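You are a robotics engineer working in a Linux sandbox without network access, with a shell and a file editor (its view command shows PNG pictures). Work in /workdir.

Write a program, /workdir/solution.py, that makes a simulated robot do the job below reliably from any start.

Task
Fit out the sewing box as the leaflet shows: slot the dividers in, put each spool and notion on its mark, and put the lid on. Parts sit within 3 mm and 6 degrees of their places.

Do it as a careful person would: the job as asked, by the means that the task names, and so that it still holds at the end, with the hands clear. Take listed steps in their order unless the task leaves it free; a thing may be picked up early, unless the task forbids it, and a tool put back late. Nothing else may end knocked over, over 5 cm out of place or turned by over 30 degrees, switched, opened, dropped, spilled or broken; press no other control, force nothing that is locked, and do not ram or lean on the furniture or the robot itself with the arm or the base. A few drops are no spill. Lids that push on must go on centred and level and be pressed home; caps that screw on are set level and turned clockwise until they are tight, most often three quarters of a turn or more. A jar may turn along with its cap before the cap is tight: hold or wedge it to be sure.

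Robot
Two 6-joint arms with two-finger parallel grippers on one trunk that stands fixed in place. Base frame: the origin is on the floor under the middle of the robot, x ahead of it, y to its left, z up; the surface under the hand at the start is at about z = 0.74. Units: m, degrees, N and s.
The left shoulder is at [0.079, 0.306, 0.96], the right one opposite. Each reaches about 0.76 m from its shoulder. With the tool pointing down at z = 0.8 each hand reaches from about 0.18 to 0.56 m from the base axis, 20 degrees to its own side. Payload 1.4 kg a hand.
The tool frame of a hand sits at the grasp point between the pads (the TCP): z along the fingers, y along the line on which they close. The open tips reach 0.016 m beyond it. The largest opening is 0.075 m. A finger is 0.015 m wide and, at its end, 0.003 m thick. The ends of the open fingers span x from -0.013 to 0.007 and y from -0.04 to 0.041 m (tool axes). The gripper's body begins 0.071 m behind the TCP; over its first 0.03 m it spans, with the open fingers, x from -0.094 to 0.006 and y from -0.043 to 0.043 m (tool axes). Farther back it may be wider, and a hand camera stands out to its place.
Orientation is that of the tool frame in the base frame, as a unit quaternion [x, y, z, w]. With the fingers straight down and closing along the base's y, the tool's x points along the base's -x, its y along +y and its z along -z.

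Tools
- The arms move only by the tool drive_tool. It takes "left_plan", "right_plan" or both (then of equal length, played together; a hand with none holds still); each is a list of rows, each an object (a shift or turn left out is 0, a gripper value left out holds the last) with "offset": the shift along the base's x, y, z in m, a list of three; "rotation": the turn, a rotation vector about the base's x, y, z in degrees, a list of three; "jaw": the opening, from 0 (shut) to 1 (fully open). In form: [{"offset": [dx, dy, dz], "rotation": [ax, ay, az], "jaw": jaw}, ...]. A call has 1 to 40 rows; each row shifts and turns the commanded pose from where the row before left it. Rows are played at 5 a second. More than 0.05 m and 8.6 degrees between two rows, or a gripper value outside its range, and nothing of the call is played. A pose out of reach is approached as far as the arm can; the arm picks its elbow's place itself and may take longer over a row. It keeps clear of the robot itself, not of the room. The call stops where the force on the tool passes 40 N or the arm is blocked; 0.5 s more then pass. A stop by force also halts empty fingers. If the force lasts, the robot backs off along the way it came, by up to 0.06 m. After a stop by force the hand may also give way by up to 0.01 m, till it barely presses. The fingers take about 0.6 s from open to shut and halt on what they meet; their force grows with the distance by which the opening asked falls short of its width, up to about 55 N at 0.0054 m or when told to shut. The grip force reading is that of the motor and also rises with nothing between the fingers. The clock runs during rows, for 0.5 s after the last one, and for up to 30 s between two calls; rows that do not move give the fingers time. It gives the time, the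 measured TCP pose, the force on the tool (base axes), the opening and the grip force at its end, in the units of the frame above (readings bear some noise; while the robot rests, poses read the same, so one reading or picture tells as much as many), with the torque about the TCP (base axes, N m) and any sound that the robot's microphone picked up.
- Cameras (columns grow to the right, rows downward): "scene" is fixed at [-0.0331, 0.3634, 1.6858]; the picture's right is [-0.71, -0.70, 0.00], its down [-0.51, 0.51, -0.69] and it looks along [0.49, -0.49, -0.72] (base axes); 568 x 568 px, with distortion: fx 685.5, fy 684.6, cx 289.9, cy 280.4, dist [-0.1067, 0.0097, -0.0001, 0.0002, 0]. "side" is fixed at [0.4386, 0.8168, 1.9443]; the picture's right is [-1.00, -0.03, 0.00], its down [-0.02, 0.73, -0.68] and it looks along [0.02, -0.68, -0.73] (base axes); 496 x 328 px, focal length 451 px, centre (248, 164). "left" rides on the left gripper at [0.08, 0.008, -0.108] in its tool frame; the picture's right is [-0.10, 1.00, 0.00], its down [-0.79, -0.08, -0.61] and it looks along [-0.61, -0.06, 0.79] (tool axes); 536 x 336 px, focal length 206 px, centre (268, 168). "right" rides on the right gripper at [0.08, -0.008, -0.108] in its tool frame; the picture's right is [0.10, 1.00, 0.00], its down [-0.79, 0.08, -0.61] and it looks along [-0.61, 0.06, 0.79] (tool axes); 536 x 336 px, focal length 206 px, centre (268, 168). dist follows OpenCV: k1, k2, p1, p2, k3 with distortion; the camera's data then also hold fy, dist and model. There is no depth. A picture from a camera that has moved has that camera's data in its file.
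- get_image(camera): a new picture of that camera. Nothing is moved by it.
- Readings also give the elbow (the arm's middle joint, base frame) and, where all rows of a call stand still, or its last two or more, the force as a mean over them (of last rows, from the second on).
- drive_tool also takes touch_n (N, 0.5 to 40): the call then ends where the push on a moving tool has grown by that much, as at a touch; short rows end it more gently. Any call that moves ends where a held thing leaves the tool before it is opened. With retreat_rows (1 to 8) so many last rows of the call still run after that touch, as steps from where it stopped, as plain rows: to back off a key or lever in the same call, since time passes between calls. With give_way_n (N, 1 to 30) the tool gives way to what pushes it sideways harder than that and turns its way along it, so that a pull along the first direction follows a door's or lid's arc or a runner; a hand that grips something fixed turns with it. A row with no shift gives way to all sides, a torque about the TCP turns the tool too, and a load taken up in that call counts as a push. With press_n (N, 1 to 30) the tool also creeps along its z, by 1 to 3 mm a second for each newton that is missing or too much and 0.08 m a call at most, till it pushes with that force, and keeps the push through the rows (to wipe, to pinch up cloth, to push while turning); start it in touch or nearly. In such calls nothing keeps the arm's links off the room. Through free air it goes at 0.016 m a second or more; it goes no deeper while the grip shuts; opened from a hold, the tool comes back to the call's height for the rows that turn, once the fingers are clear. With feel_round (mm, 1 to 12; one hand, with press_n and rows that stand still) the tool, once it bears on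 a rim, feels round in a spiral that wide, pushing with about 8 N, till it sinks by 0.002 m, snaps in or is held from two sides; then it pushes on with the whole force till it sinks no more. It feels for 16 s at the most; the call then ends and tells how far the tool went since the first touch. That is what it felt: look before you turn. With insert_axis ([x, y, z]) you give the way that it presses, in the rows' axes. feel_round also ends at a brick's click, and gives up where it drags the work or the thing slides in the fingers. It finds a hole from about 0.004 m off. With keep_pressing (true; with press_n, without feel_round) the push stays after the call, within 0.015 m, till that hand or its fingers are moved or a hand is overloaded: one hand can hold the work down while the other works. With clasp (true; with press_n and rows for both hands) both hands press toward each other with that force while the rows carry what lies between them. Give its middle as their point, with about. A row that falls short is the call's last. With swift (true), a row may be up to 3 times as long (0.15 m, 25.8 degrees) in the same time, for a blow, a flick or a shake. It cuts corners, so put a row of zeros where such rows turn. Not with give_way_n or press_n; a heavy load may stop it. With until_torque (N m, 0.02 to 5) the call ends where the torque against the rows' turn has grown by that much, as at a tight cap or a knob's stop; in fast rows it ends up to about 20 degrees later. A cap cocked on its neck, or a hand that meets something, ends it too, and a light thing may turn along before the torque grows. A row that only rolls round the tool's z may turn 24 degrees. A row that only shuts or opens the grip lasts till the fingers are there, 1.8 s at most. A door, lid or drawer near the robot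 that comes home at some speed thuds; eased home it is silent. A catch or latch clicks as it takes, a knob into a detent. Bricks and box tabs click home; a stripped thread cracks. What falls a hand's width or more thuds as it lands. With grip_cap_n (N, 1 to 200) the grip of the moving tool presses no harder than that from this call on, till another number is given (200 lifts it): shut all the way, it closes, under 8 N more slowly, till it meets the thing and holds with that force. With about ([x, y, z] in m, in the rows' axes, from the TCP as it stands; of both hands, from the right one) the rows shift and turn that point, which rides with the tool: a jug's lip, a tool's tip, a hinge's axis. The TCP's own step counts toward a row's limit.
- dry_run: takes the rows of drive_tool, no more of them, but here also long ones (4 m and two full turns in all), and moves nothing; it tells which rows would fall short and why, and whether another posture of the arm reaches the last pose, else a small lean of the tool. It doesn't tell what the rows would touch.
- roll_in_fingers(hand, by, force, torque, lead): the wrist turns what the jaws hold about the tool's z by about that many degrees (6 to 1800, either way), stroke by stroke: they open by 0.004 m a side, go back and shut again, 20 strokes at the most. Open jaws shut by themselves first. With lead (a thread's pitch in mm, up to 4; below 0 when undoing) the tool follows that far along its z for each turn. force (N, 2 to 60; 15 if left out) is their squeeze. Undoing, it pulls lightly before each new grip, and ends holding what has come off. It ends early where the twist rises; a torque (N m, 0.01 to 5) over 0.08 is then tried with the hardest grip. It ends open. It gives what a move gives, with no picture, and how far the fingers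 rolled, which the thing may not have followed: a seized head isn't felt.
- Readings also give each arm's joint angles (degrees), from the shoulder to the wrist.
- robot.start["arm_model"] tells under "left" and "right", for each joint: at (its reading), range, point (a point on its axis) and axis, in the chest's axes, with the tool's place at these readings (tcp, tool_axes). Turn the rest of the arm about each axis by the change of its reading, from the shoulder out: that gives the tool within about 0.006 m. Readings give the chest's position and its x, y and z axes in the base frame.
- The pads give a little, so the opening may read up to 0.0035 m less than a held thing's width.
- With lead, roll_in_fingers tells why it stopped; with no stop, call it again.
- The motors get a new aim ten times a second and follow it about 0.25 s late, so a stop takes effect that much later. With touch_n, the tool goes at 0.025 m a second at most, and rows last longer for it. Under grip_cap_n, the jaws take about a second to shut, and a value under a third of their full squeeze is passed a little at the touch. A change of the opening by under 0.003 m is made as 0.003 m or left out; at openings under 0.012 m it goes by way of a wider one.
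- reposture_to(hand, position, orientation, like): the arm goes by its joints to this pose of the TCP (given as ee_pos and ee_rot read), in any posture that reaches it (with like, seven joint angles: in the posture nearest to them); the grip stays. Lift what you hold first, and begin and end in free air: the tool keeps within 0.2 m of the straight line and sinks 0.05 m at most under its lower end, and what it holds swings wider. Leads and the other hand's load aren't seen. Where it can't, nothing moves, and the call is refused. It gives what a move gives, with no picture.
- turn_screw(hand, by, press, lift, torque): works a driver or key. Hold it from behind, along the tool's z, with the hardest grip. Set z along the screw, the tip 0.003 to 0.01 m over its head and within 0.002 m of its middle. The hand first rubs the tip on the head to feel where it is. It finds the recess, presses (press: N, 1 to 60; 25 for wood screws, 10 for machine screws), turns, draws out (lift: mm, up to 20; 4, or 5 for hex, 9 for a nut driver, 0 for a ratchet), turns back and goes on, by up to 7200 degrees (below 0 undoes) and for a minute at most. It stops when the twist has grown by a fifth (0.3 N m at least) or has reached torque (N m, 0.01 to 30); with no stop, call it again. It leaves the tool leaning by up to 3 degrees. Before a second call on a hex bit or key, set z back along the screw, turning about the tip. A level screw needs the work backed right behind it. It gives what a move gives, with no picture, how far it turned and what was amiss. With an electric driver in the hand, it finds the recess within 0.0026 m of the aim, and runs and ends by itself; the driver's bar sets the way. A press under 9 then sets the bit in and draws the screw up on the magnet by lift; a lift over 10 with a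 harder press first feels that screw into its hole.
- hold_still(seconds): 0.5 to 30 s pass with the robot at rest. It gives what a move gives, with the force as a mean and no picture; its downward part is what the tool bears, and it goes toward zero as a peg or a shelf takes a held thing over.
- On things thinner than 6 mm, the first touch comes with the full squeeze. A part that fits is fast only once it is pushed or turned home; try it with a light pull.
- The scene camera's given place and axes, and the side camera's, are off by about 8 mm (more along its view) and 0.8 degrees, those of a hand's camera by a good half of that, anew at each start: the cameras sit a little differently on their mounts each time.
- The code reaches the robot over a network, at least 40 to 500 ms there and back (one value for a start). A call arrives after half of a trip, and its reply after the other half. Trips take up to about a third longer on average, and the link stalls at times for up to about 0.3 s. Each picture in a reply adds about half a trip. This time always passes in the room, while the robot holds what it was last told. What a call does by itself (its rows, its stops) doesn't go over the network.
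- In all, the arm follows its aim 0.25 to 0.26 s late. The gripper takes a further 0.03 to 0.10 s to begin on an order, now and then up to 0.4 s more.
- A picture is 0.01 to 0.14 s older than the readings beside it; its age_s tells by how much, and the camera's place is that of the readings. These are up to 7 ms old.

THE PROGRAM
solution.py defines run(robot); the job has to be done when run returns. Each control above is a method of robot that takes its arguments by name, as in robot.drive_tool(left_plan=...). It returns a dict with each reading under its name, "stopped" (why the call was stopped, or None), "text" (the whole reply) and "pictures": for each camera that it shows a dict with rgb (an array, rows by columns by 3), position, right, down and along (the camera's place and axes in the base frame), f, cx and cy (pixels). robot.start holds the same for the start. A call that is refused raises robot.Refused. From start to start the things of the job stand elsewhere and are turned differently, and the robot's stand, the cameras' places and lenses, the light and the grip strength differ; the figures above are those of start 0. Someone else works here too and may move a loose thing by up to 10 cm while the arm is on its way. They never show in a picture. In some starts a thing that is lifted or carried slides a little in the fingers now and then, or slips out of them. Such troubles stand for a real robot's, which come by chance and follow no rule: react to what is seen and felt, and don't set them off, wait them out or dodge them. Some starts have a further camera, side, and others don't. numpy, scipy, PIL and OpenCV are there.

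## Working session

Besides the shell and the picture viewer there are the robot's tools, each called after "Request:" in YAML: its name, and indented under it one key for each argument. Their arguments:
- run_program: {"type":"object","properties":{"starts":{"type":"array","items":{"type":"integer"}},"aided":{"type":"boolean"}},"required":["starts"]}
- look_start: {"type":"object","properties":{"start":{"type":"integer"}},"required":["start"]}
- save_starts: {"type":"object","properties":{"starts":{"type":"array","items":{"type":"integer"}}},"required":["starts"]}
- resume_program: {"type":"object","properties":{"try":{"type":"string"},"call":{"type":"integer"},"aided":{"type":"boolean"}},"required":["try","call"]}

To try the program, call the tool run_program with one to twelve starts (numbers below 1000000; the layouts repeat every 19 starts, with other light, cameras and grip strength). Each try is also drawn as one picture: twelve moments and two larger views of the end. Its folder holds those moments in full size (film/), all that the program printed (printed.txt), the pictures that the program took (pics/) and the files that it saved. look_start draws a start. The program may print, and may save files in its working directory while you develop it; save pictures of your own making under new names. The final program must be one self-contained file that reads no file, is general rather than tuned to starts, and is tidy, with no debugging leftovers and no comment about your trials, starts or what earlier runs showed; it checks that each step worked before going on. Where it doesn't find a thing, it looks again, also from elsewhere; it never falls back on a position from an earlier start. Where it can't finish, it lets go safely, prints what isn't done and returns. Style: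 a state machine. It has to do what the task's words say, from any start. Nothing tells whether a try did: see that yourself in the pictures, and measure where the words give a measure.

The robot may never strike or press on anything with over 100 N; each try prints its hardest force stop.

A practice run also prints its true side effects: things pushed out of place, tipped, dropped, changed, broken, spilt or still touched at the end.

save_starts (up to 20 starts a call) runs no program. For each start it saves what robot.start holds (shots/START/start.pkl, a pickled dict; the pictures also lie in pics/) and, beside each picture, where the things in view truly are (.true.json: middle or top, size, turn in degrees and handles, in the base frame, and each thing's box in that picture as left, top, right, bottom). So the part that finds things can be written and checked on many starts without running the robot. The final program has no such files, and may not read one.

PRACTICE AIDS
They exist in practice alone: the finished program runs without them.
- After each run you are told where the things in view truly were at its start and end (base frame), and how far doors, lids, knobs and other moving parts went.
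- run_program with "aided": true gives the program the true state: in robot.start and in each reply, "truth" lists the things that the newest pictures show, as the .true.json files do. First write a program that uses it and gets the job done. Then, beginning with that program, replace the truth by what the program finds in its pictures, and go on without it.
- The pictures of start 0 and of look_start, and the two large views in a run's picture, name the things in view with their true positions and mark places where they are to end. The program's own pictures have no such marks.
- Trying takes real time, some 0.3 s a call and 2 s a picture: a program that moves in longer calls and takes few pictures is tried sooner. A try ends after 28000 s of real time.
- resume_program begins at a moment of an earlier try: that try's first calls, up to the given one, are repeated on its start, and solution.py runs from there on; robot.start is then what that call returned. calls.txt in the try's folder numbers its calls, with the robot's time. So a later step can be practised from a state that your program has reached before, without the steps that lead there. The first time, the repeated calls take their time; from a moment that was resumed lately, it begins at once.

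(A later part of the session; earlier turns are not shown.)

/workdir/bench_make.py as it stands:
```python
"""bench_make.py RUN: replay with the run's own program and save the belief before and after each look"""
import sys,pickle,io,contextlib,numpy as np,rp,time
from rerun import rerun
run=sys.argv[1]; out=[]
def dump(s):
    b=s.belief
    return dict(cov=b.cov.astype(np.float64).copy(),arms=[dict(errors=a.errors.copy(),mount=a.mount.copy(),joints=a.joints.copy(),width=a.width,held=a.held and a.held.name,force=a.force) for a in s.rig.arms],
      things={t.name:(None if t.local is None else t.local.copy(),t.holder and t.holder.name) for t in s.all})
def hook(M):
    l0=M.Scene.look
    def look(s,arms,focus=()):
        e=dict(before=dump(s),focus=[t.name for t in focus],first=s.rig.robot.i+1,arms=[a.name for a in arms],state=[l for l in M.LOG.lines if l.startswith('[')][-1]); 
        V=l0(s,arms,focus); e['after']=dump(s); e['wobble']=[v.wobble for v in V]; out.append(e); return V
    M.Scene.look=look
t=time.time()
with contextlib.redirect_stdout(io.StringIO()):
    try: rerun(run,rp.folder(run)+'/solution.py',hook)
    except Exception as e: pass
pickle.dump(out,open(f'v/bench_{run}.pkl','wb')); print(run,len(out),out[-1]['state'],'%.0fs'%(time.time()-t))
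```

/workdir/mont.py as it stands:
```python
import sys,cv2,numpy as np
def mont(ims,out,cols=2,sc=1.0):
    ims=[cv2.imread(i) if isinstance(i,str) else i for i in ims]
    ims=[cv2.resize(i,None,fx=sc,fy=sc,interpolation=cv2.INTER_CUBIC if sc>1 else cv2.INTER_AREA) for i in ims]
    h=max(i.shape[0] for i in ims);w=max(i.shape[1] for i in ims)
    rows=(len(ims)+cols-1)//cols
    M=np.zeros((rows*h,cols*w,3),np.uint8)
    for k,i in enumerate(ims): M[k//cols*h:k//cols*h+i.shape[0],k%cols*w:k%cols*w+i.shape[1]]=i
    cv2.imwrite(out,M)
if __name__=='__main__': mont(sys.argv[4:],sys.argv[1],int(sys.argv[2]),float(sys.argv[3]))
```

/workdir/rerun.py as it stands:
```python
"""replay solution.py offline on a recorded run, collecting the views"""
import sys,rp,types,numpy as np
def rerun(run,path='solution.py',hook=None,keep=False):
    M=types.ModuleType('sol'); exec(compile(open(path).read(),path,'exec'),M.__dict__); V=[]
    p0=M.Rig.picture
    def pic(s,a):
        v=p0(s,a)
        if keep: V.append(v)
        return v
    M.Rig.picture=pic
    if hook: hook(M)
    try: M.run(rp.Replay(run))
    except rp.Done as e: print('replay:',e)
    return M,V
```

Request:
run_program:
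  starts: [44,46,57,60]

```text
start 44: the program ran to its end; ended at 1212 s after 656 calls; force stops 0; side effects: none; picture: runs/019_start44/film.png
truly, at the start (base frame, m): sewing box middle [0.647, -0.21, 0.766], turned 66.0 degrees; long divider middle [0.638, 0.01, 0.766], turned 0.0 degrees; short divider middle [0.638, 0.052, 0.766], turned 0.0 degrees; short divider middle [0.638, 0.094, 0.766], turned 0.0 degrees; teal wooden spool middle [0.409, 0.091, 0.754], turned -94.0 degrees; blue wooden spool middle [0.41, 0.147, 0.754], turned -85.0 degrees; pink wooden spool middle [0.408, 0.02, 0.762], turned 39.0 degrees; yellow wooden spool middle [0.369, -0.097, 0.762], turned -5.0 degrees; brass thimble middle [0.398, -0.333, 0.752], turned 83.0 degrees; needle case middle [0.536, 0.095, 0.771], turned 151.0 degrees; red pincushion middle [0.48, -0.103, 0.769], turned -167.0 degrees; rolled measuring tape middle [0.454, -0.418, 0.757], turned 90.0 degrees; safety pin tin middle [0.389, -0.176, 0.761], turned -141.0 degrees; sewing box lid middle [0.636, -0.538, 0.776], turned 163.0 degrees; green project board middle [0.598, -0.178, 0.744], turned -90.0 degrees; caddy middle [0.51, 0.606, 0.771], turned -90.0 degrees
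truly, at the end (base frame, m): sewing box middle [0.308, 0.01, 0.758], turned 93.0 degrees; long divider middle [0.308, 0.011, 0.76], turned -87.0 degrees; short divider middle [0.31, -0.026, 0.76], turned 3.0 degrees; short divider middle [0.306, 0.046, 0.76], turned 3.0 degrees; teal wooden spool middle [0.278, -0.078, 0.768], turned -87.0 degrees; blue wooden spool middle [0.276, -0.047, 0.768], turned -42.0 degrees; pink wooden spool middle [0.275, -0.007, 0.768], turned 57.0 degrees; yellow wooden spool middle [0.273, 0.024, 0.768], turned 45.0 degrees; needle case middle [0.27, 0.097, 0.769], turned 101.0 degrees; red pincushion middle [0.343, -0.059, 0.767], turned 164.0 degrees; rolled measuring tape middle [0.342, 0.013, 0.755], turned 101.0 degrees; safety pin tin middle [0.338, 0.083, 0.767], turned -115.0 degrees; sewing box lid middle [0.308, 0.011, 0.794], turned -87.0 degrees; caddy middle [0.51, 0.606, 0.771], turned -90.0 degrees; green project board middle [0.598, -0.178, 0.744], turned -90.0 degrees
The sewing box is fitted out and closed.

start 46: the program ran to its end; ended at 1449 s after 721 calls; force stops 0; side effects: none; picture: runs/019_start46/film.png
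truly, at the start (base frame, m): sewing box middle [0.588, -0.078, 0.766], turned -90.0 degrees; long divider middle [0.588, 0.11, 0.766], turned 0.0 degrees; short divider middle [0.588, 0.152, 0.766], turned 0.0 degrees; short divider middle [0.588, 0.194, 0.766], turned 0.0 degrees; teal wooden spool middle [0.425, -0.051, 0.77], turned -177.0 degrees; blue wooden spool middle [0.471, 0.174, 0.77], turned 59.0 degrees; pink wooden spool middle [0.302, 0.117, 0.762], turned 154.0 degrees; yellow wooden spool middle [0.476, -0.1, 0.77], turned 146.0 degrees; brass thimble middle [0.424, 0.248, 0.76], turned -161.0 degrees; needle case middle [0.403, -0.092, 0.771], turned 115.0 degrees; red pincushion middle [0.492, 0.339, 0.765], turned 170.0 degrees; rolled measuring tape middle [0.41, -0.149, 0.757], turned 42.0 degrees; safety pin tin middle [0.438, -0.229, 0.769], turned -54.0 degrees; sewing box lid middle [0.496, -0.384, 0.776], turned -176.0 degrees; green project board middle [0.548, -0.078, 0.744], turned -90.0 degrees; divider holder middle [0.588, 0.152, 0.754], turned -90.0 degrees
truly, at the end (base frame, m): sewing box middle [0.3, -0.03, 0.758], turned -91.0 degrees; long divider middle [0.3, -0.03, 0.76], turned -90.0 degrees; short divider middle [0.3, 0.006, 0.76], turned 0.0 degrees; short divider middle [0.299, -0.066, 0.76], turned -1.0 degrees; teal wooden spool middle [0.335, 0.057, 0.768], turned 127.0 degrees; blue wooden spool middle [0.334, 0.026, 0.768], turned -28.0 degrees; pink wooden spool middle [0.334, -0.014, 0.768], turned -172.0 degrees; red pincushion middle [0.266, 0.041, 0.767], turned 126.0 degrees; rolled measuring tape middle [0.267, -0.03, 0.755], turned 99.0 degrees; sewing box lid middle [0.3, -0.03, 0.794], turned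 -91.0 degrees; divider holder middle [0.588, 0.151, 0.754], turned -88.0 degrees; caddy middle [0.46, 0.706, 0.771], turned -90.0 degrees
The box slipped out of the fingers.
The pincushion slipped out of the fingers.
The sewing box is fitted out and closed.

start 57: the program ran to its end; ended at 1096 s after 505 calls; force stops 0; side effects: none; picture: runs/019_start57/film.png
truly, at the start (base frame, m): sewing box middle [0.622, -0.313, 0.766], turned 93.0 degrees; long divider middle [0.638, -0.04, 0.766], turned 0.0 degrees; short divider middle [0.638, 0.002, 0.766], turned 0.0 degrees; short divider middle [0.638, 0.044, 0.766], turned 0.0 degrees; teal wooden spool middle [0.452, -0.135, 0.77], turned 177.0 degrees; blue wooden spool middle [0.414, -0.019, 0.754], turned 90.0 degrees; pink wooden spool middle [0.515, 0.059, 0.77], turned -110.0 degrees; yellow wooden spool middle [0.328, -0.293, 0.762], turned 59.0 degrees; brass thimble middle [0.498, -0.097, 0.76], turned -151.0 degrees; needle case middle [0.408, -0.144, 0.763], turned 60.0 degrees; red pincushion middle [0.424, 0.06, 0.765], turned 82.0 degrees; rolled measuring tape middle [0.435, -0.303, 0.755], turned -90.0 degrees; safety pin tin middle [0.477, -0.492, 0.769], turned 65.0 degrees; sewing box lid middle [0.633, -0.528, 0.776], turned 0.0 degrees; caddy middle [0.51, 0.556, 0.771], turned -90.0 degrees; green project board middle [0.598, -0.228, 0.744], turned -90.0 degrees
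truly, at the end (base frame, m): sewing box middle [0.304, 0.003, 0.758], turned -90.0 degrees; long divider middle [0.303, 0.003, 0.76], turned 90.0 degrees; short divider middle [0.303, 0.039, 0.76], turned 0.0 degrees; short divider middle [0.303, -0.033, 0.76], turned 0.0 degrees; teal wooden spool middle [0.338, 0.091, 0.768], turned -120.0 degrees; blue wooden spool middle [0.337, 0.057, 0.768], turned 44.0 degrees; pink wooden spool middle [0.338, 0.019, 0.768], turned -179.0 degrees; yellow wooden spool middle [0.338, -0.013, 0.768], turned 150.0 degrees; brass thimble middle [0.338, -0.053, 0.758], turned -84.0 degrees; needle case middle [0.337, -0.085, 0.769], turned 111.0 degrees; red pincushion middle [0.27, 0.074, 0.767], turned 114.0 degrees; rolled measuring tape middle [0.271, 0.003, 0.755], turned 1.0 degrees; safety pin tin middle [0.27, -0.068, 0.767], turned -174.0 degrees; sewing box lid middle [0.304, 0.002, 0.794], turned 90.0 degrees; caddy middle [0.51, 0.556, 0.771], turned -90.0 degrees; green project board middle [0.598, -0.228, 0.744], turned -90.0 degrees
The sewing box is fitted out and closed.

start 60: the program ran to its end; ended at 1131 s after 574 calls; force stops 0; side effects: none; picture: runs/019_start60/film.png
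truly, at the start (base frame, m): sewing box middle [0.638, -0.228, 0.766], turned -90.0 degrees; long divider middle [0.638, -0.04, 0.766], turned 0.0 degrees; short divider middle [0.638, 0.002, 0.766], turned 0.0 degrees; short divider middle [0.638, 0.044, 0.766], turned 0.0 degrees; teal wooden spool middle [0.465, -0.265, 0.77], turned 31.0 degrees; blue wooden spool middle [0.386, -0.237, 0.762], turned 41.0 degrees; pink wooden spool middle [0.416, 0.159, 0.754], turned 92.0 degrees; yellow wooden spool middle [0.407, 0.099, 0.754], turned -86.0 degrees; brass thimble middle [0.384, -0.328, 0.752], turned -94.0 degrees; needle case middle [0.388, -0.293, 0.763], turned 162.0 degrees; red pincushion middle [0.453, -0.068, 0.769], turned 127.0 degrees; rolled measuring tape middle [0.427, -0.463, 0.754], turned -22.0 degrees; safety pin tin middle [0.474, -0.386, 0.769], turned 89.0 degrees; sewing box lid middle [0.651, -0.607, 0.776], turned 135.0 degrees; caddy middle [0.51, 0.556, 0.771], turned -90.0 degrees; green project board middle [0.598, -0.228, 0.744], turned -90.0 degrees
truly, at the end (base frame, m): sewing box middle [0.329, 0.002, 0.758], turned -90.0 degrees; long divider middle [0.329, 0.002, 0.76], turned 91.0 degrees; short divider middle [0.329, 0.037, 0.76], turned 0.0 degrees; short divider middle [0.329, -0.034, 0.76], turned 1.0 degrees; teal wooden spool middle [0.362, 0.09, 0.768], turned 119.0 degrees; blue wooden spool middle [0.362, 0.056, 0.768], turned 121.0 degrees; pink wooden spool middle [0.363, 0.019, 0.768], turned 78.0 degrees; yellow wooden spool middle [0.363, -0.014, 0.768], turned -157.0 degrees; red pincushion middle [0.295, 0.073, 0.767], turned 49.0 degrees; rolled measuring tape middle [0.296, 0.002, 0.755], turned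 99.0 degrees; safety pin tin middle [0.295, -0.069, 0.767], turned 151.0 degrees; sewing box lid middle [0.329, 0.001, 0.794], turned -89.0 degrees; caddy middle [0.51, 0.556, 0.771], turned -90.0 degrees; green project board middle [0.598, -0.228, 0.744], turned -90.0 degrees
The sewing box is fitted out and closed.
```

```bash
cd /workdir; cat brief.py; python brief.py 019_start44 019_start46 019_start57 019_start60 | cut -c1-260; grep -n "DROPPED" -B12 -A8 runs/019_start46/log.txt | cut -c1-220
```

```text
import sys,re
# one line per move; clean moves are only counted
for run in sys.argv[1:]:
    print('==',run); cur=''; clean=0
    short=dict(APPROACH='A',GRASP='G',CARRY='C',SET_DOWN='S',LINE_UP='u',INSERT='I',EASE_IN='E',LOWER='L',RELEASE='R',CHECK='k',PRESS='P',DROPPED='DROP',SEARCH='SEARCH',REVIEW='REVIEW',FINISH='FINISH',SURVEY='V')
    rows=[]
    for l in open(f'runs/{run}/log.txt'):
        m=re.match(r'\[(\d+) t=(\d+)\] (\w+) ?(.*)',l)
        if m:
            if m[3]=='CHOOSE':
                rows.append(cur); cur=f'{m[1]:>4} '
            elif m[3]=='APPROACH': cur+=m[4]+': A'
            else: cur+=short.get(m[3],'('+m[3]+')')
        elif l.startswith('   !!'):
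            if 'stops so far' not in l[:25] and 'touch' not in l: cur+=('!' if '!!' in cur else ' !!'+l[5:150].strip()+' ')
        elif l.startswith('     follow'): cur+='f'
        elif l.startswith('     relocate'): cur+='<'+l[14:].strip()+'>'
        elif l.startswith('   misfit'): cur+=' '+re.sub(r' +',' ',l[l.index('['):l.index('deg')].strip()) if 'REVIEW' not in cur else ''
        elif l.startswith('   pressed'): cur+=re.sub(r' +',' ',l[10:60].strip())
        elif 'Error' in l: cur+=l.strip()
    rows.append(cur); name=lambda r:r[5:].split(':')[0]; out=[]
    for k,r in enumerate(rows):
        m=re.fullmatch(r' *\d+ [a-z ]+: AGf?C(SRk|uIE?Lf?Rk( \[[^\]]*\] [\d.]+)?)',r)
        if m and (m[1]=='SRk' or k+1==len(rows) or name(rows[k+1])!=name(r)): out.append(name(r).replace('short ','')[:5].strip()+('~' if m[1]=='SRk' else '')+'E'*('IE' in r))
        else: out.append('\n'+r.strip()+'\n')
    print(re.sub(r'\n\s*\n','\n',' '.join(out)).strip())
== 019_start44
V
 yello~ teal~ 
65 box: AGCSffffff<pin tin 0.47 False>ffff<blue spool 0.0 False>ffffff<pincushion 0.88 [463.2 -93.8 767.6]>ffRk
87 SEARCH
106 box: AGCSffRkff
 long 
168 first short divider: AGCS(REGRIP)Gffff<pink spool 0.77 [420.5  80.4 753.4]>CuILRk [ 0.4 0.2 -0.2] 0.5
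217 second short divider: AGCS(REGRIP)GCuILRk [ 0.4 -0.6 -0. ] 1.3
 yello pink~ 
312 pink spool: AGCuIuILRk [ 0.6 -0.6 -0. ] 0.1
 blue~ blue~ blue teal needl thimb pin t measu pincu 
603 REVIEW
 lid 
654 FINISH
== 019_start46
V
 yello~ 
40 box: AG !!stopped in row 8 (right hand): the held thing left the tool; the commanded pose is now the measured one ['stopped in row 8 (right hand): the hel DROP
53 SEARCH
 box~ measu~ teal~ box~ box~ long 
216 first short divider: AGCS(REGRIP)GCuILRk [-0.5 0.2 -0. ] 0.1
268 second short divider: AffGCS(REGRIP)GCuILRk [-0.2 -0.1 -0. ] 0.2
 yello pink 
380 blue spool: AffGCuILuILuILRk [ 0. -0.1 -0.2] 1.1
436 teal spool: AffGCuILRk [ 0.6 0.6 -0. ] 0.8
 needl thimb pin t measu 
586 pincushion: AG !!stopped in row 7 (left hand): the held thing left the tool; the commanded pose is now the measured one ['stopped in row 7 (left hand): the held DROP
 pincu~ 
625 pincushion: AGCSfRk
 pincu 
676 REVIEWf
 lid 
719 FINISH
== 019_start57
V
 box~ long 
76 first short divider: AGCS(REGRIP)GCuILRk [-0.9 0.3 -0.1] 0.4
121 second short divider: AGCS(REGRIP)GCuILRk [-1.1 0.2 -0. ] 0.1
 yello 
196 pink spool: AGCuILRkffff<teal spool 1.0 [ 452.1 -134.9  770.5]> [-0.3 0.6 0. ] 0.2
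 blue~ blue~ blue teal needl thimb pin t measu pincu 
465 REVIEW
 lid 
503 FINISH
== 019_start60
V
 yello~ box~ long 
92 first short divider: AGCS(REGRIP)GCuILRk [-0.5 -0.3 0. ] 0.2
139 second short divider: AGCS(REGRIP)GCuILRk [ 0.1 -0. -0. ] 0.4
 yello pink~ pink blue teal needl thimb pin t measu pincu 
474 REVIEW
478 lid: AGCuffILffRk [-0.6 -0.4 1.8] 1.5 [-0.6 -0.4 1.8] 1.5P !!stopped in row 31 (right hand): the force on the tool changed by as much as was asked; the commanded pose now lies on the row's line, as far alo [-6.9 -6.4 1.1] [-0.7 0.3 2.1]k [-0.8 -0.6 1.2] 1.
538 lid: Affff<lid 0.54 [328.2   0.1 794.7]>ffff<lid 0.67 [328.2   0.1 794.7]>GCuILRk [ 0.9 0.2 -0. ] 0.4
572 FINISH
21-[40 t=100] CHOOSE 
22-   plan box spot 3.24 ('right', 24, array([ 64.2, -69. ,  28.9]), 8)
23-   plan box spot 3.24 ('right', 24, array([ 64.2, -69. ,  28.9]), 8)
24-   plan box spot 0.41 ('right', 24, array([  1.9, -69. ,  28.7]), 18)
25-[40 t=100] APPROACH box
26-     look [('box', 606, 0.96)]
27-     look [('box', 651, 0.98)]
28-     look [('box', 573, 0.95)]
29-[46 t=111] GRASP box
30-   grasp miss [ 0.3 -0.3  1.1]
31-   width 7.8 8 55.3
32-   !! stopped in row 8 (right hand): the held thing left the tool; the commanded pose is now the measured one ['stopped in row 8 (right hand): the held thing left the tool; the commanded pose is now the measured one']
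33:[49 t=118] DROPPED box
34-     look []
35-[53 t=123] CHOOSE 
36-[53 t=123] SEARCH 
37-[72 t=161] CHOOSE 
38-   plan box spot 3.29 ('right', 24, array([ 64.2, -69. ,  28.9]), 8)
39-   plan box spot 3.29 ('right', 24, array([ 64.2, -69. ,  28.9]), 8)
40-   plan box spot 0.38 ('right', 24, array([  0.8, -69. ,  28.9]), 8)
41-[72 t=161] APPROACH box
--
494-     look [('box', 242, 0.85), ('measuring tape', 62, 0.7)]
495-   misfit measuring tape [ 0.4  0.3 -0.1] 0.0 deg -35.4
496-[586 t=1171] CHOOSE 
497-   plan pincushion final 0.92 ('left', 62, array([ 0.,  0., 33.]), 0)
498-[586 t=1171] APPROACH pincushion
499-     look [('pincushion', 123, 0.88)]
500-     look [('pincushion', 140, 0.88)]
501-     look [('pincushion', 161, 0.87)]
502-[593 t=1188] GRASP pincushion
503-   grasp miss [-1.9 -0.2 -0.5]
504-   width 45.400000000000006 46 15.7
505-   !! stopped in row 7 (left hand): the held thing left the tool; the commanded pose is now the measured one ['stopped in row 7 (left hand): the held thing left the tool; the commanded pose is now the measured one']
506:[599 t=1201] DROPPED pincushion
507-     look []
508-[603 t=1206] CHOOSE 
509-   plan pincushion spot inf None
510-   plan pincushion spot 1.26 ('left', np.float64(58.0), array([-6., -0., 21.]), 90)
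511-[603 t=1206] APPROACH pincushion
512-     look [('pincushion', 104, 0.87)]
513-     look [('pincushion', 120, 0.83)]
514-     look [('pincushion', 125, 0.83)]
```

```bash
cd /workdir; sed -n '/^\[65 /,/^\[125 /p' runs/019_start44/log.txt | grep -v "   plan" | cut -c1-200 | head -90; sed -n '/^\[478 /,$p' runs/019_start60/log.txt | cut -c1-200
```

```text
[65 t=141] CHOOSE 
[65 t=141] APPROACH box
     look [('box', 421, 0.98)]
     look [('box', 438, 0.94)]
     look [('box', 387, 0.94)]
[72 t=157] GRASP box
   grasp miss [ 0.1 -0.1 -0.3]
   width 8.0 8 55.1
     look [('box', 388, 0.94)]
[77 t=166] CARRY box
[78 t=169] SET_DOWN box
     look [('box', 407, 0.92), ('pincushion', 76, 0.27), ('pin tin', 209, 0.22), ('blue spool', 24, 0.22), ('teal spool', 17, 0.22)]
     look [('box', 404, 0.92), ('pin tin', 211, 0.15), ('pink spool', 71, 0.12), ('teal spool', 17, 0.15)]
     follow pincushion 58 0.41 [  -0.7 -362.5 -360.7]
     follow pincushion 64 0.55 [  -0.7 -362.5 -291.3]
     follow pin tin 211 0.23 [   -4.5 -2377.7 -2437.3]
     follow pin tin 211 0.23 [   -4.5 -2377.7 -2436.5]
     follow pin tin 186 0.25 [   -4.5 -2377.7 -2434.9]
     follow pin tin 188 0.24 [   -4.5 -2377.7 -2433.4]
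     relocate pin tin 0.47 False
     follow blue spool 22 0.48 [  -1.4 -351.1 -410.7]
     follow blue spool 20 0.57 [  -1.4 -351.1 -216.9]
     follow blue spool 24 0.44 [  -1.4 -351.1 -496. ]
     follow blue spool 24 0.51 [  -1.4 -351.1 -340.3]
     relocate blue spool 0.0 False
     follow teal spool 17 0.33 [   -3.8 -1558.9 -1629.6]
     follow teal spool 17 0.8 [   -3.8 -1558.9   538.2]
     look [('box', 410, 0.94), ('pincushion', 65, 0.15), ('teal spool', 18, 0.15)]
     look [('box', 410, 0.94), ('pincushion', 66, 0.17), ('teal spool', 19, 0.18)]
     follow pincushion 65 0.25 [  -1.3 -520.1 -691.5]
     follow pincushion 64 0.26 [  -1.3 -520.1 -679.5]
     follow pincushion 49 0.29 [  -1.3 -520.1 -673.2]
     follow pincushion 53 0.29 [  -1.3 -520.1 -702.5]
     relocate pincushion 0.88 [463.2 -93.8 767.6]
     follow teal spool 18 0.28 [   -2.6 -1069.8 -1496.7]
     follow teal spool 19 0.95 [   -2.6 -1069.8   909.8]
   set down [-4.1  0.9  1.  -2.9 -1.  -0.2] [-2.6 -0.8  0.6] -2.1
[82 t=183] RELEASE box
[86 t=190] CHECK box
     look [('box', 388, 0.96)]
[87 t=190] CHOOSE 
[87 t=190] SEARCH 
[106 t=223] CHOOSE 
[106 t=223] APPROACH box
     look [('box', 507, 0.96)]
     look [('box', 491, 0.95)]
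     look [('box', 462, 0.97)]
[113 t=242] GRASP box
   grasp miss [ 0.8 -0.8  0.5]
   width 8.0 8 55.3
     look [('box', 472, 0.94)]
[117 t=249] CARRY box
[118 t=255] SET_DOWN box
     look [('box', 481, 0.95)]
     look [('box', 493, 0.34)]
     follow box 497 0.36 [   3.5 1284.9 1341.2]
     follow box 517 0.75 [   3.5 1284.9 1581.4]
   set down [ 19.4 -17.9  17.2  17.5 -15.2  27.9] [ 0.  -3.1  9.4] 5.7
[123 t=264] RELEASE box
[127 t=272] CHECK box
     look [('box', 666, 0.25)]
     follow box 641 0.31 [   3.  1295.7 1660.8]
     follow box 649 0.97 [   3.  1295.7 1736.6]
[128 t=272] CHOOSE 
[128 t=272] APPROACH long divider
     look [('long divider', 59, 0.94)]
     look [('long divider', 59, 0.92)]
     look [('long divider', 43, 0.89)]
[135 t=290] GRASP long divider
   grasp miss [ 0.6 -0.   0.5]
   width 3.0 4 55.5
     look [('long divider', 34, 0.8)]
[142 t=300] CARRY long divider
   watcher [ 223.3 -173.1  105.8]
[144 t=314] LINE_UP long divider
     look [('box', 919, 0.93), ('long divider', 112, 0.89)]
   seen [-2.3  2.6 55.5 -2.3  4.3 55.2] [0.7 0.6 0.3]
   centred [-0.8 -0.4 31.2 -0.8  0.6 31.2]
     look [('box', 825, 0.93), ('long divider', 95, 0.89)]
   seen [-1.1  0.2 30.8 -1.2  1.5 30.8] [ 0.2  0.8 -0.1]
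   centred [-0.7 -0.6 31.6 -0.7 -0.1 31.4]
     look [('box', 831, 0.93), ('long divider', 94, 0.87)]
   seen [-0.9 -0.8 31.3 -0.9 -0.3 30.6] [ 0.9 -0.2  0.1]
[155 t=323] INSERT long divider
     look [('box', 712, 0.94), ('long divider', 74, 0.75)]
   seen [ 0.2  0.1 18.1  0.2  0.1 17.8] [-0.4 -0.1  0. ]
[158 t=333] LOWER long divider
     look [('box', 562, 0.88), ('long divider', 61, 0.9)]
   seen [-0.   0.4 -0.2 -0.   0.  -0.1] [-0.3  0.   3.4]
[162 t=337] RELEASE long divider
[478 t=918] CHOOSE 
   plan lid final 1.65 ('right', 39.4, array([ 4.5,  1.2, 53.8]), 51)
[478 t=918] APPROACH lid
     look [('lid', 263, 0.75)]
     look [('lid', 245, 0.81)]
     look [('lid', 195, 0.54)]
[485 t=933] GRASP lid
   grasp miss [-0.2 -0.9  0.7]
   width 22.599999999999998 23.4 60.4
     look [('lid', 183, 0.55)]
[489 t=940] CARRY lid
   watcher [227.3 161.1  85.4]
[492 t=960] LINE_UP lid
     look [('box', 106, 0.89), ('lid', 303, 0.55)]
   seen [ 6.5 -1.  27.3  8.3 -3.8 29.2] [ 0.5  0.1 -0.4]
   centred [-0.6  2.3 12.8  0.   1.3 14.1]
     look [('box', 98, 0.85), ('lid', 300, 0.48)]
     follow lid 299 0.64 [   2.2 1162.8 1143.2]
   seen [-0.3  2.1 13.8 -0.1  1.7 14.7] [-0.4  0.2 -1.8]
   centred [ 0.9 -0.  12.6  1.1 -0.3 13.1]
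     look [('box', 99, 0.94), ('lid', 303, 0.47)]
     follow lid 292 0.66 [   2.2 1149.4 1156.6]
   seen [ 0.9 -1.  12.2  0.6 -0.5 13.1] [-0.6 -0.4 -2.3]
[506 t=976] INSERT lid
     look [('box', 47, 1.0), ('lid', 313, 0.62)]
   seen [-1.4  1.7  0.3 -0.8  0.8  1.1] [-2.2 -0.8  1.5]
[509 t=988] LOWER lid
     look [('box', 47, 1.0), ('lid', 315, 0.58)]
   seen [-1.4  2.3 -1.5 -0.2  0.3  1.8] [-0.1  0.7 -0.7]
     look [('box', 47, 1.0), ('lid', 318, 0.6)]
   seen [-1.2  1.8 -1.6 -0.2  0.2  1.7] [-0.7 -1.   2.7]
     look [('box', 60, 0.89), ('lid', 312, 0.48)]
   seen [-2.4  0.7  5.  -2.5  0.8 -2.6] [-1.7 -1.4  3.3]
     look [('box', 61, 0.87), ('lid', 303, 0.44)]
     follow lid 304 0.46 [  1.8 968.8 934.4]
     follow lid 288 0.67 [  1.8 968.8 997.6]
   seen [ 0.1  0.9 -0.2 -0.8  2.3  1.4] [-1.8 -5.2  7.3]
[521 t=1000] RELEASE lid
[525 t=1012] CHECK lid
     look [('lid', 386, 0.6)]
   misfit lid [-0.6 -0.4  1.8] 1.5 deg 0.0
   misfit lid [-0.6 -0.4  1.8] 1.5 deg 0.0
[527 t=1012] PRESS lid
   !! stopped in row 31 (right hand): the force on the tool changed by as much as was asked; the commanded pose now lies on the row's line, as far along as the tool got ["stopped in row 31 (right hand
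   pressed [-6.9 -6.4  1.1] [-0.7  0.3  2.1]
   watcher [225.4 256.5  85.3]
[536 t=1047] CHECK lid
     look [('lid', 394, 0.62)]
   misfit lid [-0.8 -0.6  1.2] 1.7 deg 0.3
[538 t=1047] CHOOSE 
   plan lid final 0.12 ('left', 39.4, array([ 0.,  0., 56.]), 0)
[538 t=1047] APPROACH lid
     look [('lid', 271, 0.56)]
     look [('lid', 292, 0.44)]
     follow lid 290 0.44 [  1.7 618.1 607.6]
     follow lid 290 0.46 [  1.7 618.1 612.9]
     follow lid 291 0.59 [  1.7 618.1 659. ]
     follow lid 292 0.59 [  1.7 618.1 664.4]
     relocate lid 0.54 [328.2   0.1 794.7]
     look [('lid', 264, 0.48)]
     follow lid 258 0.45 [  1.7 610.4 595.7]
     follow lid 258 0.45 [  1.7 610.4 595.6]
     follow lid 270 0.58 [  1.7 610.4 639.8]
     follow lid 271 0.58 [  1.7 610.4 639.9]
     relocate lid 0.67 [328.2   0.1 794.7]
[545 t=1067] GRASP lid
   grasp miss [0.  0.8 0.1]
   width 22.599999999999998 23.4 60.3
     look [('lid', 266, 0.61)]
[551 t=1080] CARRY lid
   watcher [ 228.5 -260.9   83.9]
[553 t=1089] LINE_UP lid
     look [('box', 93, 0.94), ('lid', 341, 0.69)]
   seen [ 0.8  0.2 34.5  1.5 -0.9 32.3] [-0.6  0.6 -1.5]
   centred [-0.2  0.  12.5  0.1 -0.4 12.5]
     look [('box', 83, 0.88), ('lid', 376, 0.57)]
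   seen [ 0.2 -0.3 12.1 -0.   0.  12.3] [ 0.3 -0.1 -1.4]
[560 t=1096] INSERT lid
     look [('box', 48, 1.0), ('lid', 368, 0.61)]
   seen [ 1.   0.9 -0.5  1.   1.   0.9] [-0.7  0.5 -1.2]
[563 t=1105] LOWER lid
     look [('box', 49, 1.0), ('lid', 369, 0.6)]
   seen [ 1.1  0.5 -0.4  0.9  0.9  0.9] [1.  0.8 1. ]
[566 t=1108] RELEASE lid
[570 t=1117] CHECK lid
     look [('lid', 388, 0.58)]
   misfit lid [ 0.9  0.2 -0. ] 0.4 deg -0.1
[572 t=1117] CHOOSE 
[572 t=1117] FINISH 
```

```bash
cd /workdir; export OMP_NUM_THREADS=1 OPENBLAS_NUM_THREADS=1; (python bench_make.py 019_start44 &  python bench_make.py 019_start60; wait) 2>&1 | tail -3; cat b_show.py; cat show.py
```

```text
019_start60 165 [570 t=1117] CHECK lid 157s
019_start44 186 [652 t=1199] CHECK lid 166s
"""b_show.py LIB RUN OUT COLS SIZE name:idx ... refit and draw around a thing"""
import sys,bench,numpy as np,cv2
from mont import mont
def draw(M,v,t,size,dots=True):
    px=v.project(M.carry(t.pose(),t.solid.points)); px=np.clip(px,0,v.size); c=(px.min(0)+px.max(0))/2; r=min(max(np.ptp(px,axis=0).max()/2+15,40),168); c=np.clip(c,r,v.size-r); sc=size/(2*r)
    A=np.array([[sc,0,-(c[0]-r)*sc],[0,sc,-(c[1]-r)*sc]])
    im=cv2.warpAffine((255*(v.rgb[...,::-1]/255)**.75).astype(np.uint8),A,(size,size),flags=cv2.INTER_CUBIC)
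    for key,e in v.matched.items():
        if key not in v.placed or not dots: continue
        for i,p in enumerate(v.project(M.carry(v.placed[key][1],e['local']))):
            col=(255,0,255) if e['weight'][i]==0 else (0,255,0) if abs(e['miss'][i])<.8 else (0,0,255)
            cv2.circle(im,tuple(((A@np.r_[p,1])*16).astype(int)),22 if key is t else 10,col,-1,cv2.LINE_AA,4)
    return im
if __name__=='__main__':
    M=bench.load(sys.argv[1]); B=bench.Bench(M,sys.argv[2]); ims=[]
    for a in sys.argv[6:]:
        e=B.at(int(a)); arms,focus=B.set(e); V=B.views(e); k=B.scene.known(); q=M.fit(B.scene.belief,V,k,k+B.scene.fingers,(8,5,3,2))
        for v in V:
            im=draw(M,v,focus[0],int(sys.argv[5])); cv2.putText(im,'%d %.0f %.2f'%(e['first'],*q[focus[0]]),(4,14),0,.5,(0,0,255)); ims.append(im)
    mont(ims,sys.argv[3],int(sys.argv[4]))
"""show.py RUN OUT COLS SCALE [crop x0,y0,x1,y1 | -] idx... (idx: first picture at or after call; prefix n = no dots)"""
import sys,pickle,cv2,numpy as np,rp
from mont import mont
run,out,cols,sc,crop=sys.argv[1:6]; sc=float(sc); f=rp.folder(run)
A=pickle.load(open(f+'/rec.pkl','rb')); D=pickle.load(open(f+'/draw.pkl','rb')); ims=[]
for a in sys.argv[6:]:
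    i=int(a.lstrip('n'))
    while A[i][0]!='get_image': i+=1
    cam=A[i][1]['camera']; rgb=rp.unpack(A[i][2])['pictures'][cam]['rgb']
    im=cv2.resize((255*(rgb[...,::-1]/255)**.75).astype(np.uint8),None,fx=sc,fy=sc,interpolation=cv2.INTER_CUBIC)
    if D.get(i) is not None and a[0]!='n':
        for x,y,c in D[i]: cv2.circle(im,(int((x+.5)*sc*16-8),int((y+.5)*sc*16-8)),13,[(255,0,255),(0,255,0),(0,0,255)][int(c)],-1,cv2.LINE_AA,4)
    if crop!='-':
        c=[int(int(v)*sc) for v in crop.split(',')]; im=im[c[1]:c[3],c[0]:c[2]].copy()
    cv2.putText(im,f'{i} {cam}',(4,14),0,.5,(0,0,255)); ims.append(im)
mont(ims,out,int(cols))
```

```bash
cd /workdir; export OMP_NUM_THREADS=1 OPENBLAS_NUM_THREADS=1; python show.py 019_start44 v/a.png 3 1.15 - 76 79 81 119 121 128;  python show.py 019_start60 v/b.png 3 1.15 - 484 493 494 526 537 571
```

```text
(no output)
```

View /workdir/v/a.png

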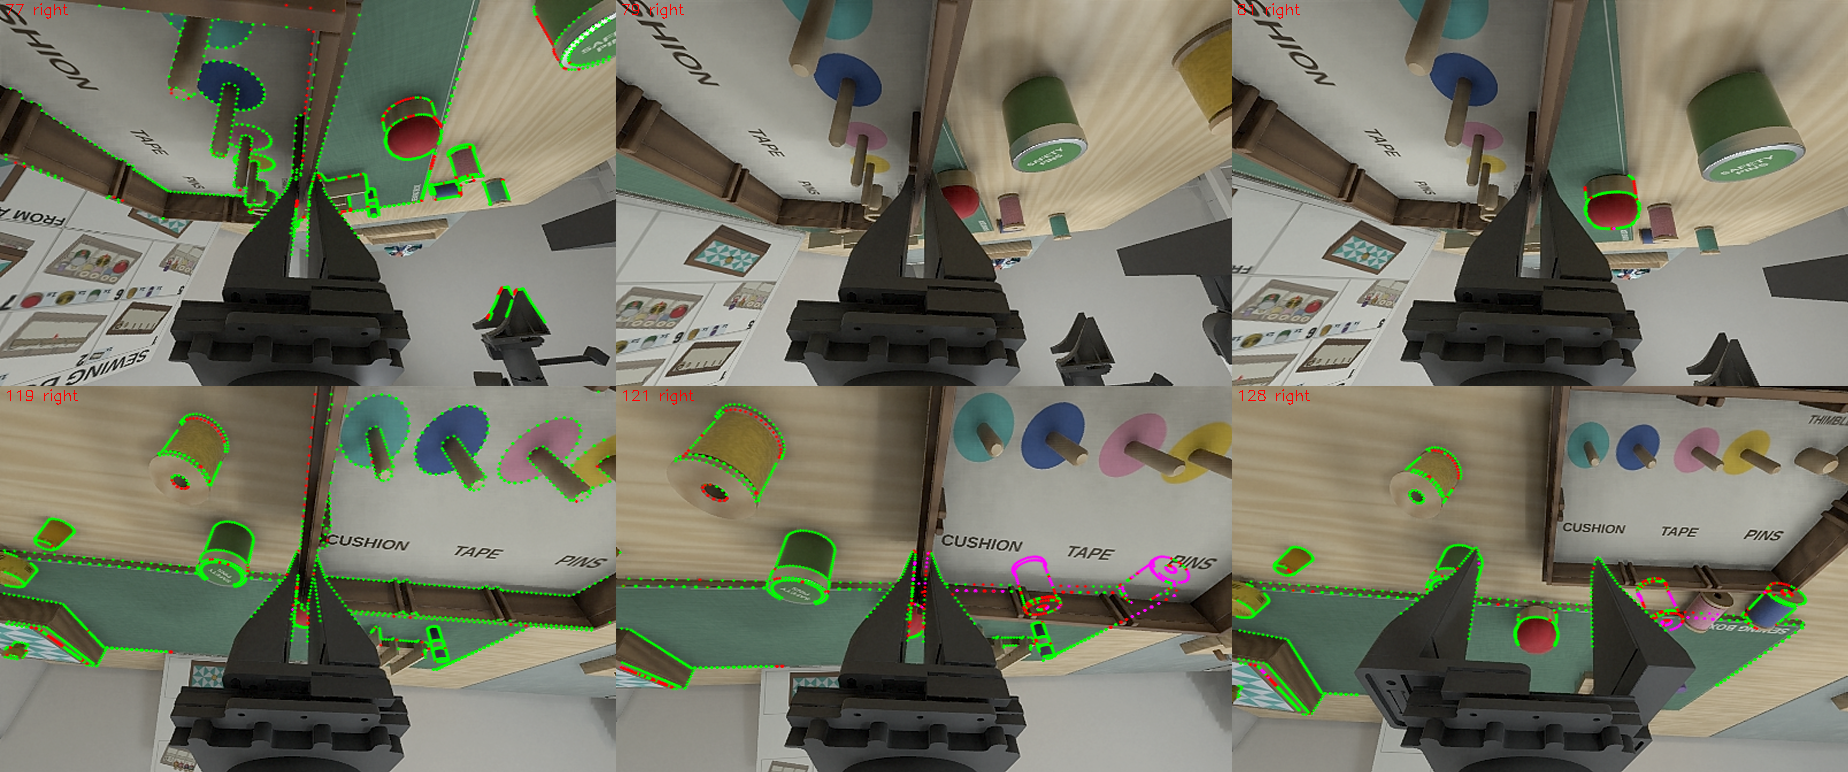

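View /workdir/v/b.png

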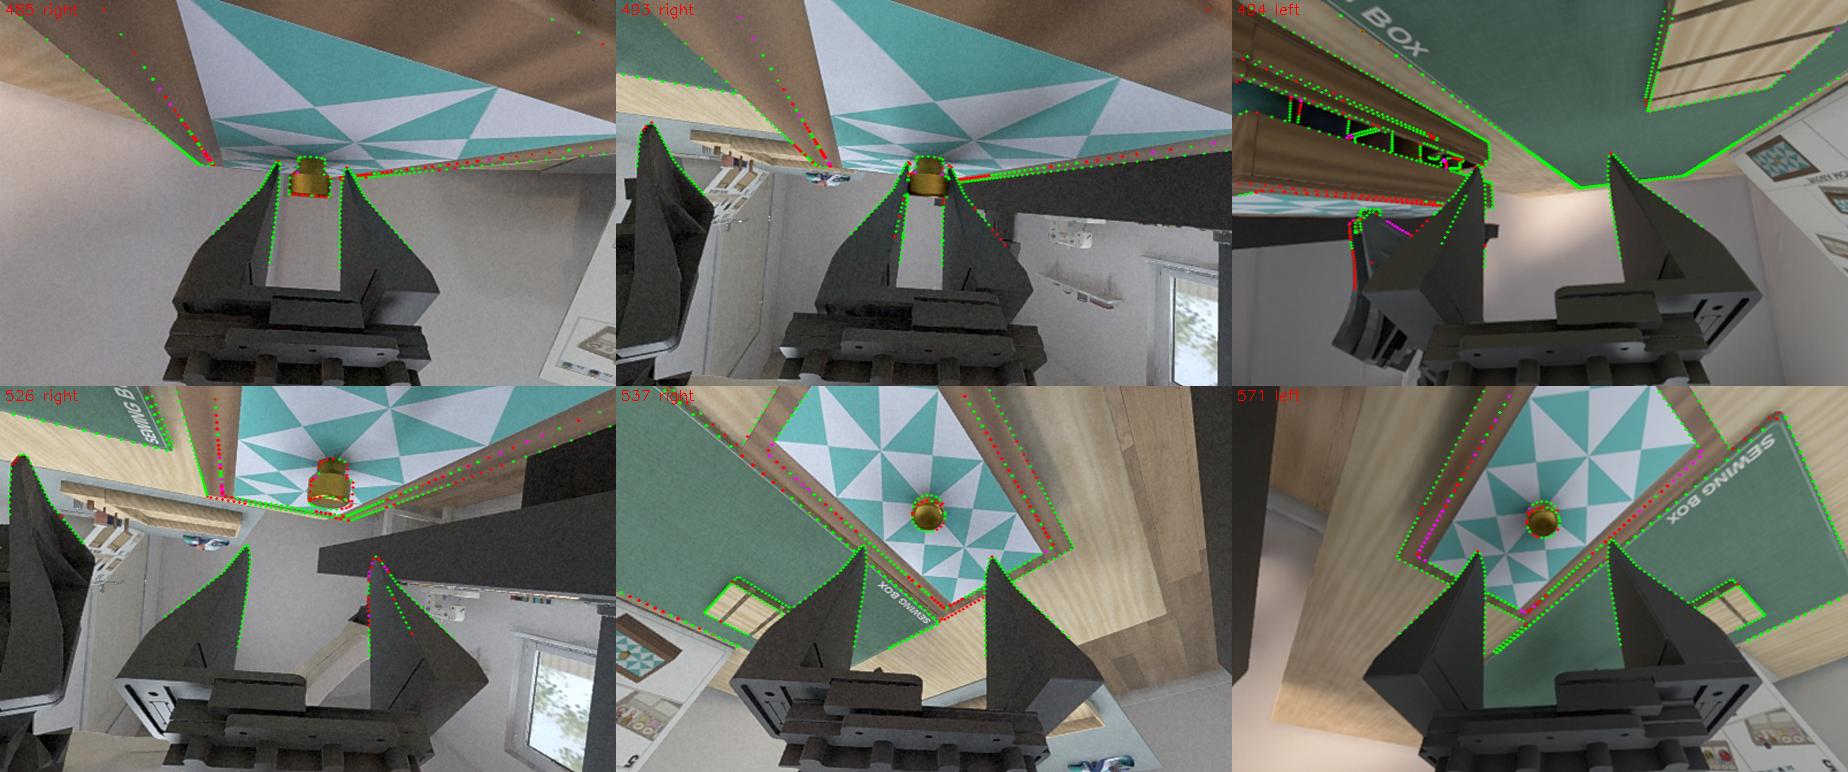

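```bash
cd /workdir; cat src/s2_shapes.py | sed -n 1,75p; for f in runs/01[6-9]*/log.txt; do echo -n "$f "; grep -A3 "APPROACH lid" $f | grep look | head -3 | sed "s/.*'lid', [0-9]*, \([0-9.]*\).*/\1/" | tr '\n' ' '; echo; done
```

```text
# ------------------------------------------------------------------ shapes

def finger(side, sections):
    """A piece of a finger whose pad is at y = 0, from rows of (z, back, front, inner, outer)."""
    return Solid([([(x, side * y, z) for z, back, front, *ys in pair
                    for x in (back, front) for y in ys], 'black')
                  for pair in zip(sections, sections[1:])], step=3)


def sewing_box():
    hulls = [block((-105, 105), (-65, 65), (0, FLOOR), 'liner')]
    for s in (-1, 1):
        hulls += [block((-113, 113), (65.1 * s, 73 * s), (0, SHOULDER), 'walnut'),
                  block((105.1 * s, 113 * s), (-65.1, 65.1), (0, SHOULDER), 'walnut'),
                  block((-108.8, 108.8), (65.1 * s, 68.8 * s), (SHOULDER, LIP), 'walnut'),
                  block((105.1 * s, 108.8 * s), (-65.1, 65.1), (SHOULDER, LIP), 'walnut')]
        for near, far in ((2.65, 6.2), (-2.65, -6.2)):
            hulls.append(block((101.3 * s, 105.1 * s), (near, far), (FLOOR, LIP), 'walnut'))
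            hulls += [block((x + near, x + far), (61.2 * s, 65.1 * s), (FLOOR, LIP), 'walnut')
                      for x in (-CROSS_X, CROSS_X)]
    cones = turned([(FLOOR, 23.1, 5.4, 5.4, 'beech'), (23.1, 25.9, 5.4, 3.4, 'beech')],
                   THIMBLE_X, ROW_Y)
    cones += turned([(FLOOR, 25.5, 12.25, 12.25, 'beech'), (25.5, 25.55, 9, 9, 'hole')],
                    NEEDLES_X, ROW_Y)
    for colour, x in PEG_X.items():
        cones += turned([(FLOOR, FLOOR + 0.1, 13.6, 13.6, colour), (FLOOR, 34, 3, 3, 'beech'),
                         (34, 36, 3, 2, 'beech')], x, ROW_Y)
    return Solid(hulls, cones)


def divider(half, notches, notch_z):
    """A slat with bevelled lower corners, of which only `notch_z` is left at the notches."""
    cuts = [-half + 2] + [x + d for x in notches for d in (-2.7, 2.7)] + [half - 2]
    hulls = [block(cuts[k:k + 2], (-2, 2), notch_z if k % 2 else (0, 28), 'beech')
             for k in range(len(cuts) - 1)]
    for s in (-1, 1):
        end = [(half - 2, 0), (half, 2), (half, 28), (half - 2, 28)]
        hulls.append(([(s * x, y, z) for x, z in end for y in (-2, 2)], 'beech'))
    return Solid(hulls, step=3)


def rack(rows):
    """The holder with dividers in it, given as (half length, place)."""
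    return Solid([block((-45, 45), (-65, 65), (0, 13), 'beech')]
                 + [block((-half, half), (y - 2, y + 2), (4, 32), 'beech') for half, y in rows], step=5)


def spool(colour):
    return Solid(cones=turned([
        (-0.05, 0, 4, 4, 'hole'), (0, 2.95, 14.4, 14.4, 'beech'), (2.95, 3, 14.4, 14.4, 'ledge'),
        (3, 42, 13.4, 13.4, colour), (42, 42.05, 14.4, 14.4, 'ledge'),
        (42.05, 45, 14.4, 14.4, 'beech'), (45, 45.05, 4, 4, 'hole')]), step=3)


FLOOR, SHOULDER, LIP = 6.0, 25.5, 33.5
CROSS_X, ROW_Y, THIMBLE_X, NEEDLES_X = 35.7, 34.0, 56.1, 87.1
PEG_X = {'yellow': 16.3, 'pink': -16.3, 'blue': -55.1, 'teal': -87.6}
FINGERS = {side: finger(side, [(16, -6.1, 7, 0, 1.8), (4, -17.2, 7.3, 0, 3.85),
                               (-12.3, -29.1, 7.75, 0.4, 6.5), (-45, -58.5, 8.65, 2.4, 19.5)])
           for side in (-1, 1)}
KNUCKLES = {side: finger(side, [(-45, -59, 9, 2, 20.5), (-52, -66, 9.5, 2, 24.5),
                                (-70, -80, 10, 2, 25)]) for side in (-1, 1)}
HAND = Solid([block((-94, 10), (-48, 48), (-101, -71), 'black'),
              block((-10, 10), (-45, 45), (-71, -57), 'black'),
              block((-80, -10), (-35, 35), (-250, -101), 'black'),
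              block((-10, 70), (-12, 12), (-124, -112), 'black')], step=8)
CAMERA = Solid([block((-13, 13), (-13, 13), (-26, 0), 'black')], step=6)
HAND_CORNERS = np.array([(x, y, z) for side in (-1, 1) for x, y, z in (
    (7, 40 * side, 16), (-7, 40 * side, 16), (-94, 48 * side, -71), (70, 24 * side, -94),
    (100, 24 * side, -112))])
HAND_ENDS = np.array([(-94, -48, -71), (-94, 48, -71), (100, 0, -108)])
TRUNK = Solid([block((-150, 175), (-500, 500), (TABLE, 862), 'black'),
               block((-150, 125), (-400, 400), (862, 1300), 'black')], step=200)
BOX_SPACE = Solid([block((-113, 113), (-73, 73), (0, 36), 'walnut')], step=8)
BOARD = Solid([block((-155, 155), (-400, 400), (0, 7.9), 'beech'),
runs/016_start16/log.txt 0.77 0.74 0.74 
runs/016_start17/log.txt 0.76 0.7 0.49 
runs/016_start3/log.txt 0.72 0.67 0.57 
runs/016_start4/log.txt 0.69 0.72 0.49 
runs/017_start12/log.txt 0.61 0.65 0.67 
runs/017_start13/log.txt 
runs/017_start14/log.txt 0.65 0.68 0.63 
runs/017_start15/log.txt 
runs/017_start18/log.txt 0.74 0.7 0.69 
runs/017_start9/log.txt 0.67 0.67 0.62 
runs/018_start10/log.txt 0.74 0.83 0.67 
runs/018_start11/log.txt 0.77 0.69 0.74 
runs/018_start32/log.txt 0.73 0.73 0.67 
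runs/018_start34/log.txt 0.71 0.67 0.58 
runs/018_start6/log.txt 0.67 0.65 0.66 
runs/018_start8/log.txt 0.59 0.63 0.58 
runs/019_start44/log.txt 0.66 0.67 0.69 
runs/019_start46/log.txt 0.61 0.61 0.56 
runs/019_start57/log.txt 0.64 0.73 0.73 
runs/019_start60/log.txt 0.75 0.81 0.54 
```

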